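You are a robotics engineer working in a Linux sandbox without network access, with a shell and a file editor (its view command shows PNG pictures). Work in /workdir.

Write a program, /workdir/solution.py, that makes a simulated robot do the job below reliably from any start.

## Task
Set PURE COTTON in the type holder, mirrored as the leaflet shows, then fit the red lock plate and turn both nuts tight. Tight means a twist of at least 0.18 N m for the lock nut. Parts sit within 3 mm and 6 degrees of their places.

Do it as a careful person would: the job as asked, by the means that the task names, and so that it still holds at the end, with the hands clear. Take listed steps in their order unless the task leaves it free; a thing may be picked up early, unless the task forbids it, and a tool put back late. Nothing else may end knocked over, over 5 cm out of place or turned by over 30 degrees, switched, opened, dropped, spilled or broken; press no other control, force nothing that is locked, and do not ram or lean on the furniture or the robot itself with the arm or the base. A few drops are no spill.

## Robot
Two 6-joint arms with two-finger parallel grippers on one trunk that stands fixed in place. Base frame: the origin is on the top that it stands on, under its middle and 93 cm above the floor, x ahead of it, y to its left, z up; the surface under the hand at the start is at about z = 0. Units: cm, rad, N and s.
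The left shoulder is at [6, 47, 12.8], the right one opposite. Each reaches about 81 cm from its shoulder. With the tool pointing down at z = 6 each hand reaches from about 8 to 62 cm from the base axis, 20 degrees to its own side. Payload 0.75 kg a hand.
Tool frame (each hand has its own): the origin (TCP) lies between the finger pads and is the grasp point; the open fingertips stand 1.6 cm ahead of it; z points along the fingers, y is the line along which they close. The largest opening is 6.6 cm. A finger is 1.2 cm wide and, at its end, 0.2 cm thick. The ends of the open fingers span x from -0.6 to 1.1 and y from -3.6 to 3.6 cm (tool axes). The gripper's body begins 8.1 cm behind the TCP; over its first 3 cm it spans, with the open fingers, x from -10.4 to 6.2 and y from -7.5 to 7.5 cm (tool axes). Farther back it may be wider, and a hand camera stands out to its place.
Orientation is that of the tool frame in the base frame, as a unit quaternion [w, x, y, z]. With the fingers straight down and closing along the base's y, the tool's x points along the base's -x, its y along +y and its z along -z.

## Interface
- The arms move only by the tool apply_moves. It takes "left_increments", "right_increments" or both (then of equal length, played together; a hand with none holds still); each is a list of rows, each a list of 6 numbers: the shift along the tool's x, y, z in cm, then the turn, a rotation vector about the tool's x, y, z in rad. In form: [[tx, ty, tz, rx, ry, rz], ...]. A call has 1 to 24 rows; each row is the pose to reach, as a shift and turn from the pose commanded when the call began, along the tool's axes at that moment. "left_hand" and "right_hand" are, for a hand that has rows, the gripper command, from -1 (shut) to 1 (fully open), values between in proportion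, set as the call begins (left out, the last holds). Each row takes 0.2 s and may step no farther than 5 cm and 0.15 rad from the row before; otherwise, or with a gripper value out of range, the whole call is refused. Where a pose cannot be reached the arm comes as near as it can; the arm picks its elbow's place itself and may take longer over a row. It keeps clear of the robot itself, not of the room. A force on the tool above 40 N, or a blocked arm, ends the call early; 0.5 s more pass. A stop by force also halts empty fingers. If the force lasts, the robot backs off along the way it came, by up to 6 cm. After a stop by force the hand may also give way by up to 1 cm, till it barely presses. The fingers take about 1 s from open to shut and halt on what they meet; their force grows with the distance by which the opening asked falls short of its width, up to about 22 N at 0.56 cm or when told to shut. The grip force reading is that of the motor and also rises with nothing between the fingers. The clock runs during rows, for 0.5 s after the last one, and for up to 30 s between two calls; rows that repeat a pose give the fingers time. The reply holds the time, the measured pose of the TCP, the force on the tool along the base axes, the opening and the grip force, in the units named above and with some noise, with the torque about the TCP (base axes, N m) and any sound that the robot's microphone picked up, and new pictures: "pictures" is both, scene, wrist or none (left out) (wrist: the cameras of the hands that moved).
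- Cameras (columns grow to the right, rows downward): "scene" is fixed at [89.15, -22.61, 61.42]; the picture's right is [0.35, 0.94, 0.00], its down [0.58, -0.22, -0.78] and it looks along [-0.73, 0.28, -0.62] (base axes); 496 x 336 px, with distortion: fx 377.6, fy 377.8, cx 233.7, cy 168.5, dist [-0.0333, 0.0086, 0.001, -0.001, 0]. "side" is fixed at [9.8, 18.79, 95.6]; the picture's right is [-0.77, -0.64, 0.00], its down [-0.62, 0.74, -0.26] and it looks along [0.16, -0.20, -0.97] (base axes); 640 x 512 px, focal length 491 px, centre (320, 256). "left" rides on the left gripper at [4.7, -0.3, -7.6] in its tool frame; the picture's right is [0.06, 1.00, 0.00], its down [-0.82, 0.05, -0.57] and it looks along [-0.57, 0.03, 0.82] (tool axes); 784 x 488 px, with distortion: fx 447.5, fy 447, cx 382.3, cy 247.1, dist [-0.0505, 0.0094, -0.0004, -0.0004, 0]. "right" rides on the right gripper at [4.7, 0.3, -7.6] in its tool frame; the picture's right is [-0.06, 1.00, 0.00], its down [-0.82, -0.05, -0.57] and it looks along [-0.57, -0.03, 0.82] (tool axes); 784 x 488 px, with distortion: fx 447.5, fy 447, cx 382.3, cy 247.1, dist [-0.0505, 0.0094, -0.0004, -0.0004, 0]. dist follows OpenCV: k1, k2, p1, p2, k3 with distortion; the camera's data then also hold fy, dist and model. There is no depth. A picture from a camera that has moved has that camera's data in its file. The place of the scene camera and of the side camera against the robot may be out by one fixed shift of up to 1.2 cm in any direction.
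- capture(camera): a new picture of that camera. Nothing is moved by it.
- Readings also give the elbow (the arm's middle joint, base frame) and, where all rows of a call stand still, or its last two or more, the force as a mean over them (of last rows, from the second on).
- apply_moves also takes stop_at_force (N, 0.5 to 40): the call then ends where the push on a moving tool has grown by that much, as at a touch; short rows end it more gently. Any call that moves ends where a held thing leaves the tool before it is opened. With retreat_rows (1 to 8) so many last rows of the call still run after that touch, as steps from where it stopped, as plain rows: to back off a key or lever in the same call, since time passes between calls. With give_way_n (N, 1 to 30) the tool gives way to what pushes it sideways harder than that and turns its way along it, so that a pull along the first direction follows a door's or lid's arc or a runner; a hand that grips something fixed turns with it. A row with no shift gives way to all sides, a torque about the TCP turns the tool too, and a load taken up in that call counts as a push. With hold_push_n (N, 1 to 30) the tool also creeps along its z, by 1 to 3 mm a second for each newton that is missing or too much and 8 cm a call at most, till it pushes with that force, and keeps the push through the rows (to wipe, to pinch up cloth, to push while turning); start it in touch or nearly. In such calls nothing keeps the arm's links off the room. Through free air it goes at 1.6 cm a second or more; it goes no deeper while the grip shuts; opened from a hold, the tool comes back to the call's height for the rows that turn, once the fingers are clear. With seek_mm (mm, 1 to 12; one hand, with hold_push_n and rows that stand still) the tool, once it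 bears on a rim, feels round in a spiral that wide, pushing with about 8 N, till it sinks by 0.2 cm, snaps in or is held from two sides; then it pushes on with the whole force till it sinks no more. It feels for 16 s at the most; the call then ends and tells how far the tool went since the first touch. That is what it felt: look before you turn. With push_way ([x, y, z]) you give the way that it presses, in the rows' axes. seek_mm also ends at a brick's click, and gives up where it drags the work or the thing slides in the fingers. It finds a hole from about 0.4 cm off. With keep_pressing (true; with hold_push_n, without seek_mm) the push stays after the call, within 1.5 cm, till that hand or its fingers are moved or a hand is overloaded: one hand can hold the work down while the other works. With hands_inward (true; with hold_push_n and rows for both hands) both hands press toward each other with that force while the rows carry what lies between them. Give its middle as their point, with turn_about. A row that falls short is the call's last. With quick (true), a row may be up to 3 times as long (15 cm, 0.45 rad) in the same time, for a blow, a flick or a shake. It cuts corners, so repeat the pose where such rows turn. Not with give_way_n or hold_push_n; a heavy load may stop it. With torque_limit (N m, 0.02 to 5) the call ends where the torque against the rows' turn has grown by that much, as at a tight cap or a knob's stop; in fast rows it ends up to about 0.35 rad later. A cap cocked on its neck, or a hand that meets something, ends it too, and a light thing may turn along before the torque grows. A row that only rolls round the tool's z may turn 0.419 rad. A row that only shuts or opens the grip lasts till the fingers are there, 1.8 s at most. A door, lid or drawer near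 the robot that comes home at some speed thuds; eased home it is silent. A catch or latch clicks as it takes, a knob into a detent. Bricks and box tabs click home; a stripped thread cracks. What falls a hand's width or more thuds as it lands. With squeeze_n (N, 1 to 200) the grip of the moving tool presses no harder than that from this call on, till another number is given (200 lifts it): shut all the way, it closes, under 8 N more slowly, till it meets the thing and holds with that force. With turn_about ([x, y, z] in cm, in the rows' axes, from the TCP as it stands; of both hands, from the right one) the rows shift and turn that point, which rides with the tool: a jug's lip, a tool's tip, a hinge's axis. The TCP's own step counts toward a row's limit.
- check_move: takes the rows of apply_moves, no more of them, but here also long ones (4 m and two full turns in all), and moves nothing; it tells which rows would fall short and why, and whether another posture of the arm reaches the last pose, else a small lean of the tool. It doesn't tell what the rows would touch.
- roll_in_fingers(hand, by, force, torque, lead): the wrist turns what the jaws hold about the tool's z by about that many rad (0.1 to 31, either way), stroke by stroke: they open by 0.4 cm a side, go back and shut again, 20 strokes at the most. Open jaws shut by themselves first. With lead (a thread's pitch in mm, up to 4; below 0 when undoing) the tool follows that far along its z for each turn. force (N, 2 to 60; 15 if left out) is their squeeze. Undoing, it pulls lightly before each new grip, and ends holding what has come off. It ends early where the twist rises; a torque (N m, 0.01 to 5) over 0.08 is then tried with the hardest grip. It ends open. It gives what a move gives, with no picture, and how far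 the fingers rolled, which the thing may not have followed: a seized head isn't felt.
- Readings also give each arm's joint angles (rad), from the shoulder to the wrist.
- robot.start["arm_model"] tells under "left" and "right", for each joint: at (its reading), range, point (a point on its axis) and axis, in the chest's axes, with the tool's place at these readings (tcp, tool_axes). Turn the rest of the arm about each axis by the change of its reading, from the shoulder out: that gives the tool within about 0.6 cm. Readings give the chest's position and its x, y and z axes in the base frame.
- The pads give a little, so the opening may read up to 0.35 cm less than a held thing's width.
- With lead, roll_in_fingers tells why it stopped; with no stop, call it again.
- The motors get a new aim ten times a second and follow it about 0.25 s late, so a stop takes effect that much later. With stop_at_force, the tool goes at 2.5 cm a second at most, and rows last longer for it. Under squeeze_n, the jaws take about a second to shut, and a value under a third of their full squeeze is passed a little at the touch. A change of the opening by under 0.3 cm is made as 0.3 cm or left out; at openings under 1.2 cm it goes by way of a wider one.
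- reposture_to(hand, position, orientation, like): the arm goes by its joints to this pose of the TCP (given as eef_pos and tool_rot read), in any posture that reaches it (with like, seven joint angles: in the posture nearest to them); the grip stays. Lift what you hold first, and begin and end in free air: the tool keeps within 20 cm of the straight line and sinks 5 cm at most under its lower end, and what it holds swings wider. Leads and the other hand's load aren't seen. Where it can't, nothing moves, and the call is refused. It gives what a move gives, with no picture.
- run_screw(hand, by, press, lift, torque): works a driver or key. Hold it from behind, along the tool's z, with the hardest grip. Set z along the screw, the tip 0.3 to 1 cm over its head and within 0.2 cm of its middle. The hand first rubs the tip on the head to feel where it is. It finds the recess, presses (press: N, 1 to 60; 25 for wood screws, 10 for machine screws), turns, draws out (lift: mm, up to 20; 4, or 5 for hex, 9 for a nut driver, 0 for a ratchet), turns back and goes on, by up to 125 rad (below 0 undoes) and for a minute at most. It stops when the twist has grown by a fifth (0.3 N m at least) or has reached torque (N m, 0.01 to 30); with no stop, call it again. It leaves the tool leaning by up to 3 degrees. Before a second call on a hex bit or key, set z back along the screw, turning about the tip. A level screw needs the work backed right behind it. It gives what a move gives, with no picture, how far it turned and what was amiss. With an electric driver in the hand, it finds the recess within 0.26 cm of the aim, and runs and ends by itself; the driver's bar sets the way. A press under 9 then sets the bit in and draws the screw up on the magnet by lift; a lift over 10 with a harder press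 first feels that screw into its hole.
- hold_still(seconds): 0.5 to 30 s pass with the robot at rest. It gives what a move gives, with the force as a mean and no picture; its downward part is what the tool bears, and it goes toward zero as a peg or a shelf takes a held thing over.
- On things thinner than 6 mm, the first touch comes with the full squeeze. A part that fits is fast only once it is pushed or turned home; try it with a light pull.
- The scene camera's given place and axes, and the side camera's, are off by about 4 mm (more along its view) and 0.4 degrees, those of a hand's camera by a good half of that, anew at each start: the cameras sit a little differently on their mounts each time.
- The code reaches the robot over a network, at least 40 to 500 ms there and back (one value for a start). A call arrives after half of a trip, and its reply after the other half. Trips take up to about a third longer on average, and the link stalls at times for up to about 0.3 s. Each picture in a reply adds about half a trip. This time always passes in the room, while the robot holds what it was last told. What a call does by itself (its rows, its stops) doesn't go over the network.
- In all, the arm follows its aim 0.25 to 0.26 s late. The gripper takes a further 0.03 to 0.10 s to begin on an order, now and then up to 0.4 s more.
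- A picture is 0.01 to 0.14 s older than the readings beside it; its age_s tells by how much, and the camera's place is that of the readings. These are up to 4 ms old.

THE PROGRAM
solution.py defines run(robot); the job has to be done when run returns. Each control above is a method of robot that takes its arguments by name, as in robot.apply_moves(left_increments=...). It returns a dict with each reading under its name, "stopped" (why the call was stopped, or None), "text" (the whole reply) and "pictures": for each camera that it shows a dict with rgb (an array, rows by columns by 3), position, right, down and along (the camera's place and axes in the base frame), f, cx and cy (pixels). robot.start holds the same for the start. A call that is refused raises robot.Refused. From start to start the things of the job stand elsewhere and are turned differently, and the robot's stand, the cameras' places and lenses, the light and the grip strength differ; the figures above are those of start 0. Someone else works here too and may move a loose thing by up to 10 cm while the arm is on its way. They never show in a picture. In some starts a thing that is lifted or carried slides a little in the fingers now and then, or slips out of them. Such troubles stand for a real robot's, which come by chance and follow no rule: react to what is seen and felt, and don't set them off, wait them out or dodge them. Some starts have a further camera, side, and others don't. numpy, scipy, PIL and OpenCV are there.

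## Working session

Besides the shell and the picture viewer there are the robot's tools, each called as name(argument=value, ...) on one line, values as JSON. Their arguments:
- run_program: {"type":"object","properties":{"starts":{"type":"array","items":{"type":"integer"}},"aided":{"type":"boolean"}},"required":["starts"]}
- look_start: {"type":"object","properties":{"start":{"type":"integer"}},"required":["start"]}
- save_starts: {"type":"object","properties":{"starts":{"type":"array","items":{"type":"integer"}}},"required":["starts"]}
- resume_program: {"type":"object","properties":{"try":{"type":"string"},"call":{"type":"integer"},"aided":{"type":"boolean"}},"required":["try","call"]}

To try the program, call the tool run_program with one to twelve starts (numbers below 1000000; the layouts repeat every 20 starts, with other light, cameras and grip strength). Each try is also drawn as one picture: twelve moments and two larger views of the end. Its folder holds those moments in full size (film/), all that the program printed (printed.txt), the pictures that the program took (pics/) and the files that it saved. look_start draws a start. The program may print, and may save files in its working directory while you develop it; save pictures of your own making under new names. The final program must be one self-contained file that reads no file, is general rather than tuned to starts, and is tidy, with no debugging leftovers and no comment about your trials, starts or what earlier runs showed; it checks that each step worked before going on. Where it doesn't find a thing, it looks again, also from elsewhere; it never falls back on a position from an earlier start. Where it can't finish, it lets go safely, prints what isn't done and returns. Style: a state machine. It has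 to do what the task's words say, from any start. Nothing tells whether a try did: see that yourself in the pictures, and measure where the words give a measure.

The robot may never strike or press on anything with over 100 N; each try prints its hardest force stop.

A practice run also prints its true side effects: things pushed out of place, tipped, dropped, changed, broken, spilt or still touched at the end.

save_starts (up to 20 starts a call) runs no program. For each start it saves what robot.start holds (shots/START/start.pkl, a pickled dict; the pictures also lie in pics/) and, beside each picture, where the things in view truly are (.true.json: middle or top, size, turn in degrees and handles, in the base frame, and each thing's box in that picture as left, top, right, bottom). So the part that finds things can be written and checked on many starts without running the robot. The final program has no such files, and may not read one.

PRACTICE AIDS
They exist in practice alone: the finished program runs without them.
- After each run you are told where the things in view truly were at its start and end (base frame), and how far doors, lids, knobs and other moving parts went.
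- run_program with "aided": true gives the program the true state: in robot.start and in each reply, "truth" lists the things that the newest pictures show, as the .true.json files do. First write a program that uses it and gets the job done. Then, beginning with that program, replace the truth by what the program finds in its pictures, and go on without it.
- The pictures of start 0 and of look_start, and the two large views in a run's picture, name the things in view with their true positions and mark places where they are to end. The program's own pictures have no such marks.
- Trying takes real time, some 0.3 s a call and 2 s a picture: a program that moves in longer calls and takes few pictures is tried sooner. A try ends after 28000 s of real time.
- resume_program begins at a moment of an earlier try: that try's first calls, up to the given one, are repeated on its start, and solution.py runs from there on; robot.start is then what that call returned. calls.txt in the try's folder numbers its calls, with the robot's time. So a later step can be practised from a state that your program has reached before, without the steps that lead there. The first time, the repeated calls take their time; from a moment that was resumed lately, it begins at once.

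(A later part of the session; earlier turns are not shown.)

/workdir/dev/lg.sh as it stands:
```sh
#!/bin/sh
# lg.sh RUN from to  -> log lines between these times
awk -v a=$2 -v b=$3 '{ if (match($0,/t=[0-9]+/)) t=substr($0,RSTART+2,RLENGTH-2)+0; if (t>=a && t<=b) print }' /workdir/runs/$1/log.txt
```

```bash
cd /workdir; dev/lg.sh 031_start163 1180 1420 | grep -v "^      [A-Za-z ?]*@" | cut -c1-150
```

```text
         nudge miss [ 0.04 -0.05  0.  ] trim F [ 3.  6. -3.] t=1180
        steer [-0.05 -0.05  0.2 ]
         shut gap 2.37 gf 21.5
         roll 5.20 -> stopped in row 6  q5 -1.46 twist -0.11 gap 2.37 z 5.55 t=1185
tighten_nut t=1187 cpu=65 right
         roll -0.40 -> None q5 -1.86 twist 0.02 gap 4.77 z 5.55 t=1188
   look #126 right t=1188
      holder 0.72 off [ 0.02 -0.06  0.06 -0.16  0.42  0.25] at [32.63  5.67] -176.4 true [33.0, 6.0] -176.0
         nudge miss [ 0.1  -0.03  0.05]  F [ -6. -13.   1.] t=1191
         nudge miss [-0.01  0.02 -0.06] trim F [ -6. -15.   1.] t=1193
        steer [-0.01 -0.01 -0.  ]
         shut gap 2.41 gf 22.1
         roll 0.41 -> None q5 -1.45 twist 0.31 gap 2.37 z 5.31 t=1197
         nudge miss [ 0.1   0.13 -0.13]  F [-0. -0. -1.] t=1201
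approach t=1201 cpu=66 right
   right lock nut@[19.68  6.24  1.23]y-178t43 -> aside [27.   -2.75  1.12] tilt 0 tooltilt 12 open 4.5 cost 2.1
   look #127 right t=1204
      searched 0.73 n98 moved [-0.12 -0.01 -0.09  2.29 -0.85 -0.  ]
go_down t=1204 cpu=66 right
         nudge miss [0.04 0.19 0.05]  F [ 4. 15. -4.] t=1207
         nudge miss [-0.01 -0.03 -0.17]  F [ -3. -16.   2.] t=1209
        steer [-0.01 -0.03 -0.17]
         nudge miss [ 0.12 -0.04 -0.07]  F [ 1.  4. -2.] t=1212
        steer [ 0.12 -0.04 -0.07]
pick t=1212 cpu=66 right
         shut gap 2.37 gf 22.2
         nudge miss [-0.09  0.19 -0.38]  F [-0. -5. -1.] t=1216
put_aside t=1216 cpu=66 right
   look #128 right t=1219
      load 0.88 n67 vs plan [ 0.07 -0.   -0.08  0.37 -1.44  0.  ] gap 2.37
         nudge miss [-0.05  0.   -0.01]  F [-2. -4. -0.] t=1223
        steer [-0.05  0.   -0.01]
         nudge miss [0.01 0.08 0.25]  F [ 3.  3. -0.] t=1225
         nudge miss [-0.   -0.09  0.14]  F [ 4.  4. -0.] t=1226
        steer [-0.   -0.09  0.14]
         nudge miss [-0.19 -0.19  0.32]  F [-1.  1.  2.] t=1231
   look #129 right t=1231
approach t=1231 cpu=67 right
   right lock nut@[25.39 -2.64  1.88]y-0t0 -> place tooltilt 10 open 4.5 cost 1.4
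   look #130 right t=1235
      searched 0.71 n78 moved [ 0.03  0.01  0.26 -0.03 -0.08  0.  ]
      searched 0.42 n132 moved [-0.05 -0.01 -0.09  0.1  -0.    0.  ]
go_down t=1235 cpu=67 right
         nudge miss [ 0.09  0.16 -0.16]  F [ 0. -0. -1.] t=1238
         nudge miss [ 0.13  0.04 -0.02]  F [ 0.  1. -1.] t=1240
        steer [ 0.13  0.04 -0.02]
         nudge miss [ 0.06 -0.   -0.11]  F [-2. -4. -1.] t=1242
        steer [ 0.06 -0.   -0.11]
pick t=1242 cpu=67 right
         shut gap 2.41 gf 21.7
         nudge miss [ 0.25  0.36 -0.38]  F [ 1.  1. -4.] t=1246
set_part t=1246 cpu=67 right
   look #131 right t=1249
      load 0.77 n65 vs plan [ 0.1   0.04  0.13 -0.22 -0.85  0.  ] gap 2.41
      holder 0.89 off [-0.07  0.1   0.18 -0.21  0.41  0.38] at [32.7   5.58] -176.0 true [33.0, 5.9] -176.0
         nudge miss [-0.01 -0.22 -0.12]  F [ 2.  5. -3.] t=1253
         nudge miss [-0.02  0.02  0.06] trim F [ 2.  4. -3.] t=1254
        steer [-0.03  0.02 -0.08]
   look #132 right t=1254
      load 0.72 n66 vs plan [ 0.14  0.02  0.17 -0.22  0.12  0.  ] gap 2.41
      holder 0.87 off [ 0.03 -0.02  0.14  0.07  0.16 -0.  ] at [32.67  5.6 ] -176.0 true [33.0, 5.9] -176.0
         nudge miss [-0.07 -0.11 -0.18]  F [-1.  0. -3.] t=1257
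         nudge miss [ 0.02 -0.   -0.  ] trim F [ 2.  8. -4.] t=1259
        steer [-0.05 -0.   -0.19]
         nudge miss [0.   0.03 0.04]  F [ 1.  3. -5.] t=1261
        steer [0.   0.03 0.04]
   look #133 right t=1261
      load 0.75 n66 vs plan [ 0.15  0.04  0.08 -0.68 -0.63  0.  ] gap 2.41
      holder 0.88 off [-0.01  0.1   0.14  0.32  0.15  0.26] at [32.69  5.5 ] -175.8 true [33.0, 5.9] -176.0
release t=1261 cpu=69 right
         nudge miss [0.1  0.15 0.04]  F [ 5. 14. -6.] t=1266
   look #134 right t=1268
      holder 0.88 off [-0.03 -0.05  0.23 -0.03  0.62 -0.16] at [32.71  5.55] -175.9 true [33.0, 5.9] -176.0
      place lock nut 0.84 n78 off [ 0.02 -0.02  0.35  0.09  0.11 -0.  ]
reach_nut t=1268 cpu=69 right
   look #135 right t=1271
      holder 0.82 off [-0.03 -0.06  0.17 -0.02  0.59  0.15] at [32.74  5.61] -175.8 true [33.0, 5.9] -176.0
         nudge miss [ 0.06 -0.02  0.04]  F [ -6. -13.   1.] t=1275
        steer [ 0.06 -0.02  0.04]
run_nut_down t=1275 cpu=70 right
         roll 0.00 -> None q5 -2.60 twist -0.02 gap 4.77 z 6.61 t=1276
   look #136 right t=1276
      holder 0.79 off [0.1  0.02 0.18 0.49 0.22 0.04] at [32.64  5.58] -175.7 true [33.0, 5.9] -176.0
         nudge miss [-0.04  0.1   0.01]  F [ 5. 13. -5.] t=1280
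        steer [-0.04  0.1   0.01]
         shut gap 2.41 gf 21.4
         roll 5.20 -> None q5 2.60 twist 0.04 gap 2.41 z 5.95 t=1287
run_nut_down t=1289 cpu=70 right
         roll -5.20 -> None q5 -2.60 twist -0.05 gap 4.81 z 6.07 t=1293
   look #137 right t=1293
      holder 0.69 off [-0.1   0.1   0.19  0.48  0.04 -0.31] at [32.75  5.49] -176.0 true [33.0, 5.9] -176.0
run_nut_down: the nut is not on its stud
recover t=1293 cpu=71 right
         nudge miss [-0.01 -0.04 -0.28]  F [ 1.  1. -3.] t=1300
check_holder t=1300 cpu=71 right
   look #138 right t=1302
      holder 0.80 off [ 0.07 -0.06  0.12  0.13  0.55 -0.04] at [32.67  5.55] -176.1 true [33.0, 5.9] -176.0
      place diamond 0.80 n72 off [-0.   -0.01 -0.   -0.01 -0.    0.09]
      place E 0.78 n103 off [-0.   -0.01  0.   -0.   -0.01  0.14]
      place R 0.72 n113 off [ 0.01 -0.02 -0.    0.   -0.   -0.03]
      place U 0.74 n99 off [-0.01  0.02  0.   -0.03 -0.   -0.33]
      place N 0.91 n103 off [ 0.01  0.01 -0.    0.01  0.   -0.11]
      place O 0.85 n100 off [ 0.04  0.01 -0.    0.01  0.01 -0.1 ]
      place T 0.86 n87 off [ 0.05  0.   -0.    0.02  0.   -0.06]
      place T 0.88 n76 off [ 0.03  0.01 -0.    0.01  0.01 -0.03]
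   look #139 right t=1307
      holder 0.82 off [ 0.05  0.1  -0.06  0.32  0.56  0.02] at [32.62  5.44] -176.1 true [33.0, 5.9] -176.0
      place P 0.84 n98 off [-0.03 -0.02  0.   -0.   -0.03 -0.19]
      place diamond 0.84 n72 off [-0.02  0.01  0.   -0.02 -0.01  0.01]
      place O 0.86 n100 off [ 0.04  0.02 -0.    0.01  0.02 -0.04]
      place C 0.73 n98 off [0.06 0.02 0.   0.   0.03 0.04]
      place lock plate 0.81 n171 off [ 0.01 -0.02 -0.   -0.    0.02 -0.  ]
      place lock nut 0.82 n93 off [ 0.   -0.   -0.05 -0.01 -0.03 -0.  ]
      place lock nut 0.39 n93 off [-0.01 -0.01  0.49  0.03 -0.01  0.  ]
   look #140 right t=1314
      holder 0.77 off [-0.03 -0.13 -0.03  0.47  0.41  0.1 ] at [32.65  5.57] -175.9 true [33.0, 5.9] -176.0
      place lock nut 0.40 n98 off [ 0.02 -0.    0.58 -0.08  0.13  0.  ]
the lock nut does not sit in its place
inspect t=1314 cpu=74 right
   ?lock nut@[25.26  7.89  4.15]y34t1
   look #141 right t=1321
   look #142 right t=1327
inspect t=1327 cpu=75 right
   ?type@[ 27.27 -28.12   1.07]y0t0
   look #143 right t=1332
   look #144 right t=1337
      identify 0.57 type@[ 27.1  -27.36   1.03]y-6t6
      read_block type@[ 27.1  -27.36   1.03]y166t90 [2.05 2.16 2.16] [ 1.  -0.1  0. ] True
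   look #145 right t=1345
      identify 0.60 type@[ 27.21 -27.6    1.93]y2t43
      read_block type@[ 27.21 -27.6    1.93]y2t92 [2.16 1.65 2.16] [ 0.06 -1.   -0.03] False
   look #146 right t=1355
      identify 0.57 type@[ 27.4  -27.63   0.69]y0t10
      read_block type@[ 27.4  -27.63   0.69]y128t96 [2.16 2.16 2.05] [-0.99 -0.01 -0.11] False
   look #147 right t=1365
      identify 0.54 type@[ 27.39 -27.19   1.9 ]y-2t45
      read_block type@[ 27.39 -27.19   1.9 ]y-2t90 [2.16 2.05 2.16] [-0.04 -1.   -0.  ] False
inspect t=1365 cpu=95 right
   ?type@[ 51.8  -28.25   1.07]y0t0
   look #148 right t=1376
   look #149 right t=1381
inspect t=1381 cpu=96 right
   ?type@[ 42.06 -29.71   1.07]y0t0
   look #150 right t=1386
   look #151 right t=1390
   look #152 right t=1396
begin_survey t=1396 cpu=97 right
check_holder t=1396 cpu=97 right
   look #153 right t=1401
      holder 0.84 off [0.08 0.05 0.05 0.22 0.42 0.02] at [32.58  5.52] -175.9 true [33.0, 5.9] -176.0
      place diamond 0.96 n72 off [-0.   -0.01 -0.   -0.01 -0.    0.02]
      place E 0.85 n103 off [-0.01 -0.01  0.   -0.01  0.   -0.26]
      place R 0.75 n113 off [ 0.   -0.02 -0.   -0.    0.   -0.13]
      place U 0.76 n99 off [-0.01  0.01  0.   -0.03 -0.   -0.35]
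      place N 0.90 n103 off [ 0.    0.01  0.    0.01  0.   -0.04]
      place O 0.86 n100 off [ 0.03  0.01 -0.    0.01  0.01 -0.18]
      place T 0.80 n87 off [ 0.04  0.   -0.    0.01  0.   -0.3 ]
      place T 0.81 n76 off [ 0.03  0.01 -0.    0.01  0.01 -0.02]
   look #154 right t=1404
      holder 0.82 off [-0.03 -0.    0.04  0.06  0.5  -0.05] at [32.61  5.53] -176.0 true [33.0, 5.9] -176.0
      place P 0.87 n88 off [-0.04 -0.02  0.    0.   -0.01 -0.15]
      place diamond 0.85 n72 off [-0.01  0.    0.   -0.02 -0.01 -0.03]
      place O 0.82 n100 off [0.04 0.02 0.   0.   0.02 0.09]
      place C 0.74 n87 off [0.07 0.02 0.   0.   0.02 0.03]
      place lock plate 0.72 n184 off [ 0.   -0.02  0.    0.    0.01 -0.12]
      place lock nut 0.88 n92 off [-0.   -0.   -0.04  0.05  0.02  0.  ]
survey t=1404 cpu=99 right
   look #155 right t=1409
   look #156 right t=1412
   look #157 right t=1416
   look #158 right t=1420
```

```bash
cd /workdir; dev/lg.sh 031_start163 165 300 | cut -c1-130
```

```text
   look #27 right t=167
      searched 0.97 n97 moved [-0.04  0.    0.22 -0.06  0.26 -0.34]
      confirm E@[37.45 -2.33  2.61]y109t1
go_down t=167 cpu=12 right
         nudge miss [-0.03  0.2  -0.48]  F [-11. -16.   2.] t=170
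        steer [0.   0.08 0.21]
         nudge miss [ 0.14 -0.09 -0.17]  F [ -7. -11.  -1.] t=172
        steer [ 0.14 -0.09 -0.17]
pick t=172 cpu=12 right
         shut gap 2.11 gf 22.1
         nudge miss [ 0.15  0.18 -0.71]  F [-15. -22.   2.] t=177
set_part t=177 cpu=12 right
   look #28 right t=181
      load 0.96 n89 vs plan [-0.03  0.01  0.07 -0.03 -0.03  0.04] gap 2.11
      holder 0.88 off [-0.04 -0.09  0.1   0.39  0.29 -0.45] at [32.44  5.64] -176.7 true [32.8, 5.9] -176.0
         nudge miss [-0.28  0.06  0.36]  F [ 8. 15. -5.] t=184
         nudge miss [ 0.02  0.06 -0.27] trim F [-0. -2. -2.] t=186
        steer [0.01 0.12 0.03]
   look #29 right t=186
      load 0.95 n89 vs plan [-0.03 -0.    0.09 -0.17 -0.07  0.02] gap 2.11
      holder 0.86 off [-0.05 -0.    0.13  0.41  0.26  0.01] at [32.49  5.64] -176.6 true [32.8, 5.9] -176.0
         nudge miss [-0.05  0.13 -0.09]  F [-13. -20.   1.] t=189
         nudge miss [ 0.1   0.06 -0.09] trim F [ 4.  7. -5.] t=190
        steer [ 0.05  0.06 -0.18]
         nudge miss [-0.04 -0.03  0.13]  F [-12. -17.   2.] t=192
         nudge miss [ 0.09 -0.27  0.77]  F [-4. -7.  3.] t=194
         nudge miss [ 0.11 -0.33  0.62]  F [ 1. -0.  1.] t=196
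         nudge miss [ 0.06 -0.25  0.65]  F [ -6. -16.  12.] t=198
        steer [ 0.06 -0.25  0.65]
         nudge miss [ 0.1  -0.21  0.82]  F [ 1. -2.  9.] t=200
         nudge miss [ 0.06 -0.27  0.83]  F [ -6. -18.  18.] t=202
        steer [ 0.06 -0.27  0.83]
   look #30 right t=202
      load 0.77 n86 vs plan [-0.    0.02  0.12  0.14 -0.89  0.19] gap 2.11
      holder 0.88 off [-0.07 -0.04  0.1   0.49  0.88 -0.04] at [32.56  5.69] -176.7 true [32.8, 5.9] -176.0
set_part: the E has not gone in
recover t=202 cpu=13 right
         nudge miss [-0.26  0.23 -3.09]  F [-13. -21.   3.] t=207
choose_for_load t=207 cpu=13 right
set_part t=207 cpu=13 right
   look #31 right t=209
      load 0.94 n90 vs plan [-0.03 -0.04  0.02 -1.    1.03  0.09] gap 2.15
      holder 0.86 off [ 0.07 -0.02  0.15  0.35  0.29  0.16] at [32.49  5.71] -176.5 true [32.9, 5.9] -176.0
         nudge miss [ 0.14  0.13 -0.62]  F [ -8. -11.   0.] t=212
         nudge miss [ 0.   -0.16  0.35]  F [ -8. -16.   2.] t=214
        steer [ 0.   -0.16  0.35]
   look #32 right t=214
      load 0.95 n90 vs plan [-0.03 -0.04  0.02 -1.2   1.05  0.07] gap 2.15
      holder 0.88 off [ 0.02  0.01  0.19  0.4   0.31 -0.14] at [32.47  5.7 ] -176.7 true [32.9, 5.9] -176.0
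         nudge miss [ 0.21  0.26 -0.28]  F [ 5.  9. -4.] t=217
         nudge miss [-0.04 -0.06  0.13]  F [ 3.  5. -4.] t=219
         nudge miss [ 0.06  0.04 -0.34] trim F [-1. -3. -4.] t=221
        steer [ 0.02  0.04 -0.21]
         nudge miss [0.03 0.02 0.18]  F [-10. -17.   1.] t=222
         nudge miss [-0.02 -0.14  0.98]  F [-1. -2.  2.] t=225
         nudge miss [ 0.07 -0.29  0.5 ]  F [17. 25. -3.] t=227
         nudge miss [ 0.04 -0.33  0.58]  F [ -7. -15.   8.] t=228
        steer [ 0.04 -0.33  0.58]
         nudge miss [ 0.04 -0.25  0.77]  F [ 9. 10.  4.] t=230
         nudge miss [-0.03 -0.21  0.73]  F [ -6. -15.  14.] t=232
        steer [-0.03 -0.21  0.73]
   look #33 right t=232
      load 0.79 n89 vs plan [-0.1  -0.03  0.14 -1.18  2.07  0.2 ] gap 2.15
      holder 0.86 off [-0.16  0.07  0.08  0.63  0.85 -0.02] at [32.63  5.64] -176.7 true [32.9, 5.9] -176.0
set_part: the E has not gone in
recover t=232 cpu=14 right
         nudge miss [-0.18  0.47 -1.65]  F [ 4.  7. -1.] t=237
choose_for_load t=237 cpu=14 right
put_aside t=237 cpu=14 right
   look #34 right t=241
      load 0.95 n89 vs plan [ 0.09 -0.03 -0.09 -0.63 -1.25 -0.04] gap 2.15
         nudge miss [ 0.01  0.01 -0.27]  F [ 1. -0. -2.] t=244
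        steer [ 0.01  0.01 -0.27]
         nudge miss [-0.16  0.08  0.08]  F [-4. -9.  4.] t=246
        steer [-0.16  0.08  0.08]
         nudge miss [ 0.3   0.06 -0.56]  F [ 2.  6. -2.] t=250
   look #35 right t=250
approach t=250 cpu=15 right
   right E@[28.52 -2.74  2.36]y129t0 -> place tooltilt 20 open 4.2 cost 2.1
   look #36 right t=253
      searched 0.95 n84 moved [ 0.   -0.    0.1  -0.04  0.06  0.1 ]
      confirm E@[28.57 -2.77  2.43]y129t0
go_down t=253 cpu=15 right
         nudge miss [ 0.04 -0.07  0.08]  F [ 1.  1. -1.] t=257
         nudge miss [ 0.1  -0.06 -0.06]  F [ 4.  8. -4.] t=259
        steer [ 0.1  -0.06 -0.06]
         nudge miss [-0.11 -0.15  0.3 ]  F [ -4. -10.   2.] t=261
         nudge miss [-0.07 -0.05  0.16]  F [ 1.  3. -1.] t=263
        steer [-0.07 -0.05  0.16]
pick t=263 cpu=15 right
         shut gap 2.11 gf 21.7
         nudge miss [ 0.08  0.15 -0.67]  F [ 2.  4. -3.] t=267
set_part t=267 cpu=15 right
   look #37 right t=270
      load 0.97 n69 vs plan [-0.02  0.   -0.04  0.05  0.84 -0.14] gap 2.11
      holder 0.90 off [0.08 0.03 0.01 0.29 0.39 0.16] at [32.55  5.61] -176.5 true [32.9, 5.9] -176.0
         nudge miss [ 0.   -0.13  0.28]  F [ 3.  5. -4.] t=274
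        steer [ 0.   -0.13  0.28]
   look #38 right t=274
      load 0.97 n69 vs plan [ 0.05  0.   -0.06  0.08 -0.97 -0.08] gap 2.11
      holder 0.83 off [ 0.02 -0.06  0.07  0.22  0.4  -0.01] at [32.53  5.66] -176.5 true [32.9, 5.9] -176.0
         nudge miss [ 0.02 -0.06  0.01]  F [ -6. -12.   0.] t=276
         nudge miss [ 0.08  0.08 -0.18] trim F [-5. -8. -2.] t=278
         nudge miss [-0.    0.08 -0.  ] trim F [-1.  0. -2.] t=280
         nudge miss [-0.04 -0.04 -0.13] trim F [ -5. -10.  -1.] t=282
         nudge miss [0.05 0.12 0.05]  F [ 6. 13. -6.] t=283
        steer [0.05 0.12 0.05]
         nudge miss [-0.11  0.04  0.41]  F [ -7. -14.   2.] t=285
        steer [-0.12  0.04  0.  ]
         nudge miss [-0.04  0.03  0.09]  F [ -7. -11.   0.] t=287
         nudge miss [ 0.1  -0.03 -0.11]  F [ -6. -13.   2.] t=289
         nudge miss [ 0.11  0.05 -0.1 ] trim F [ -4. -10.   2.] t=291
         nudge miss [ 0.06 -0.02 -0.02] trim F [-1. -5.  0.] t=293
        steer [ 0.08 -0.01 -0.16]
        steer [ 0.08 -0.01  0.09]
   look #39 right t=293
      load 0.95 n69 vs plan [-0.04  0.   -0.05  0.11  1.5  -0.14] gap 2.11
      holder 0.84 off [-0.06  0.03  0.15  0.37  0.03  0.07] at [32.59  5.64] -176.4 true [32.9, 5.9] -176.0
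release t=293 cpu=16 right
         nudge miss [ 0.1  -0.21 -0.19]  F [ 1.  1. -3.] t=297
   look #40 right t=299
      holder 0.91 off [ 0.12 -0.   -0.03  0.42  0.49 -0.  ] at [32.47  5.63] -176.4 true [32.9, 5.9] -176.0
      place E 0.93 n95 off [ 0.03 -0.02  0.    0.01  0.   -0.05]
approach t=299 cpu=16 right
   right R@[46.56  0.84  2.38]y-141t0 -> place tooltilt 20 open 4.2 cost 2.2
```

```bash
cd /workdir; ls; ls runs | tail -20; wc -l src/*
```

```text
__pycache__
backups
build.sh
dev
pics
runs
shots
solution.py
src
start0
view
028_start140
028_start142
029_start130
029_start140
030_start144
030_start145
030_start146
030_start147
030_start148
030_start149
031_start160
031_start161
031_start162
031_start163
031_start164
031_start165
031_start166
031_start167
031_start168
031_start179
   107 src/a_geom.py
   183 src/b_shapes.py
   233 src/c_vision.py
   327 src/d_find.py
   320 src/e_arm.py
   184 src/f_bench.py
   162 src/g_plan.py
   179 src/h_skills.py
   495 src/i_job.py
  2190 total
```

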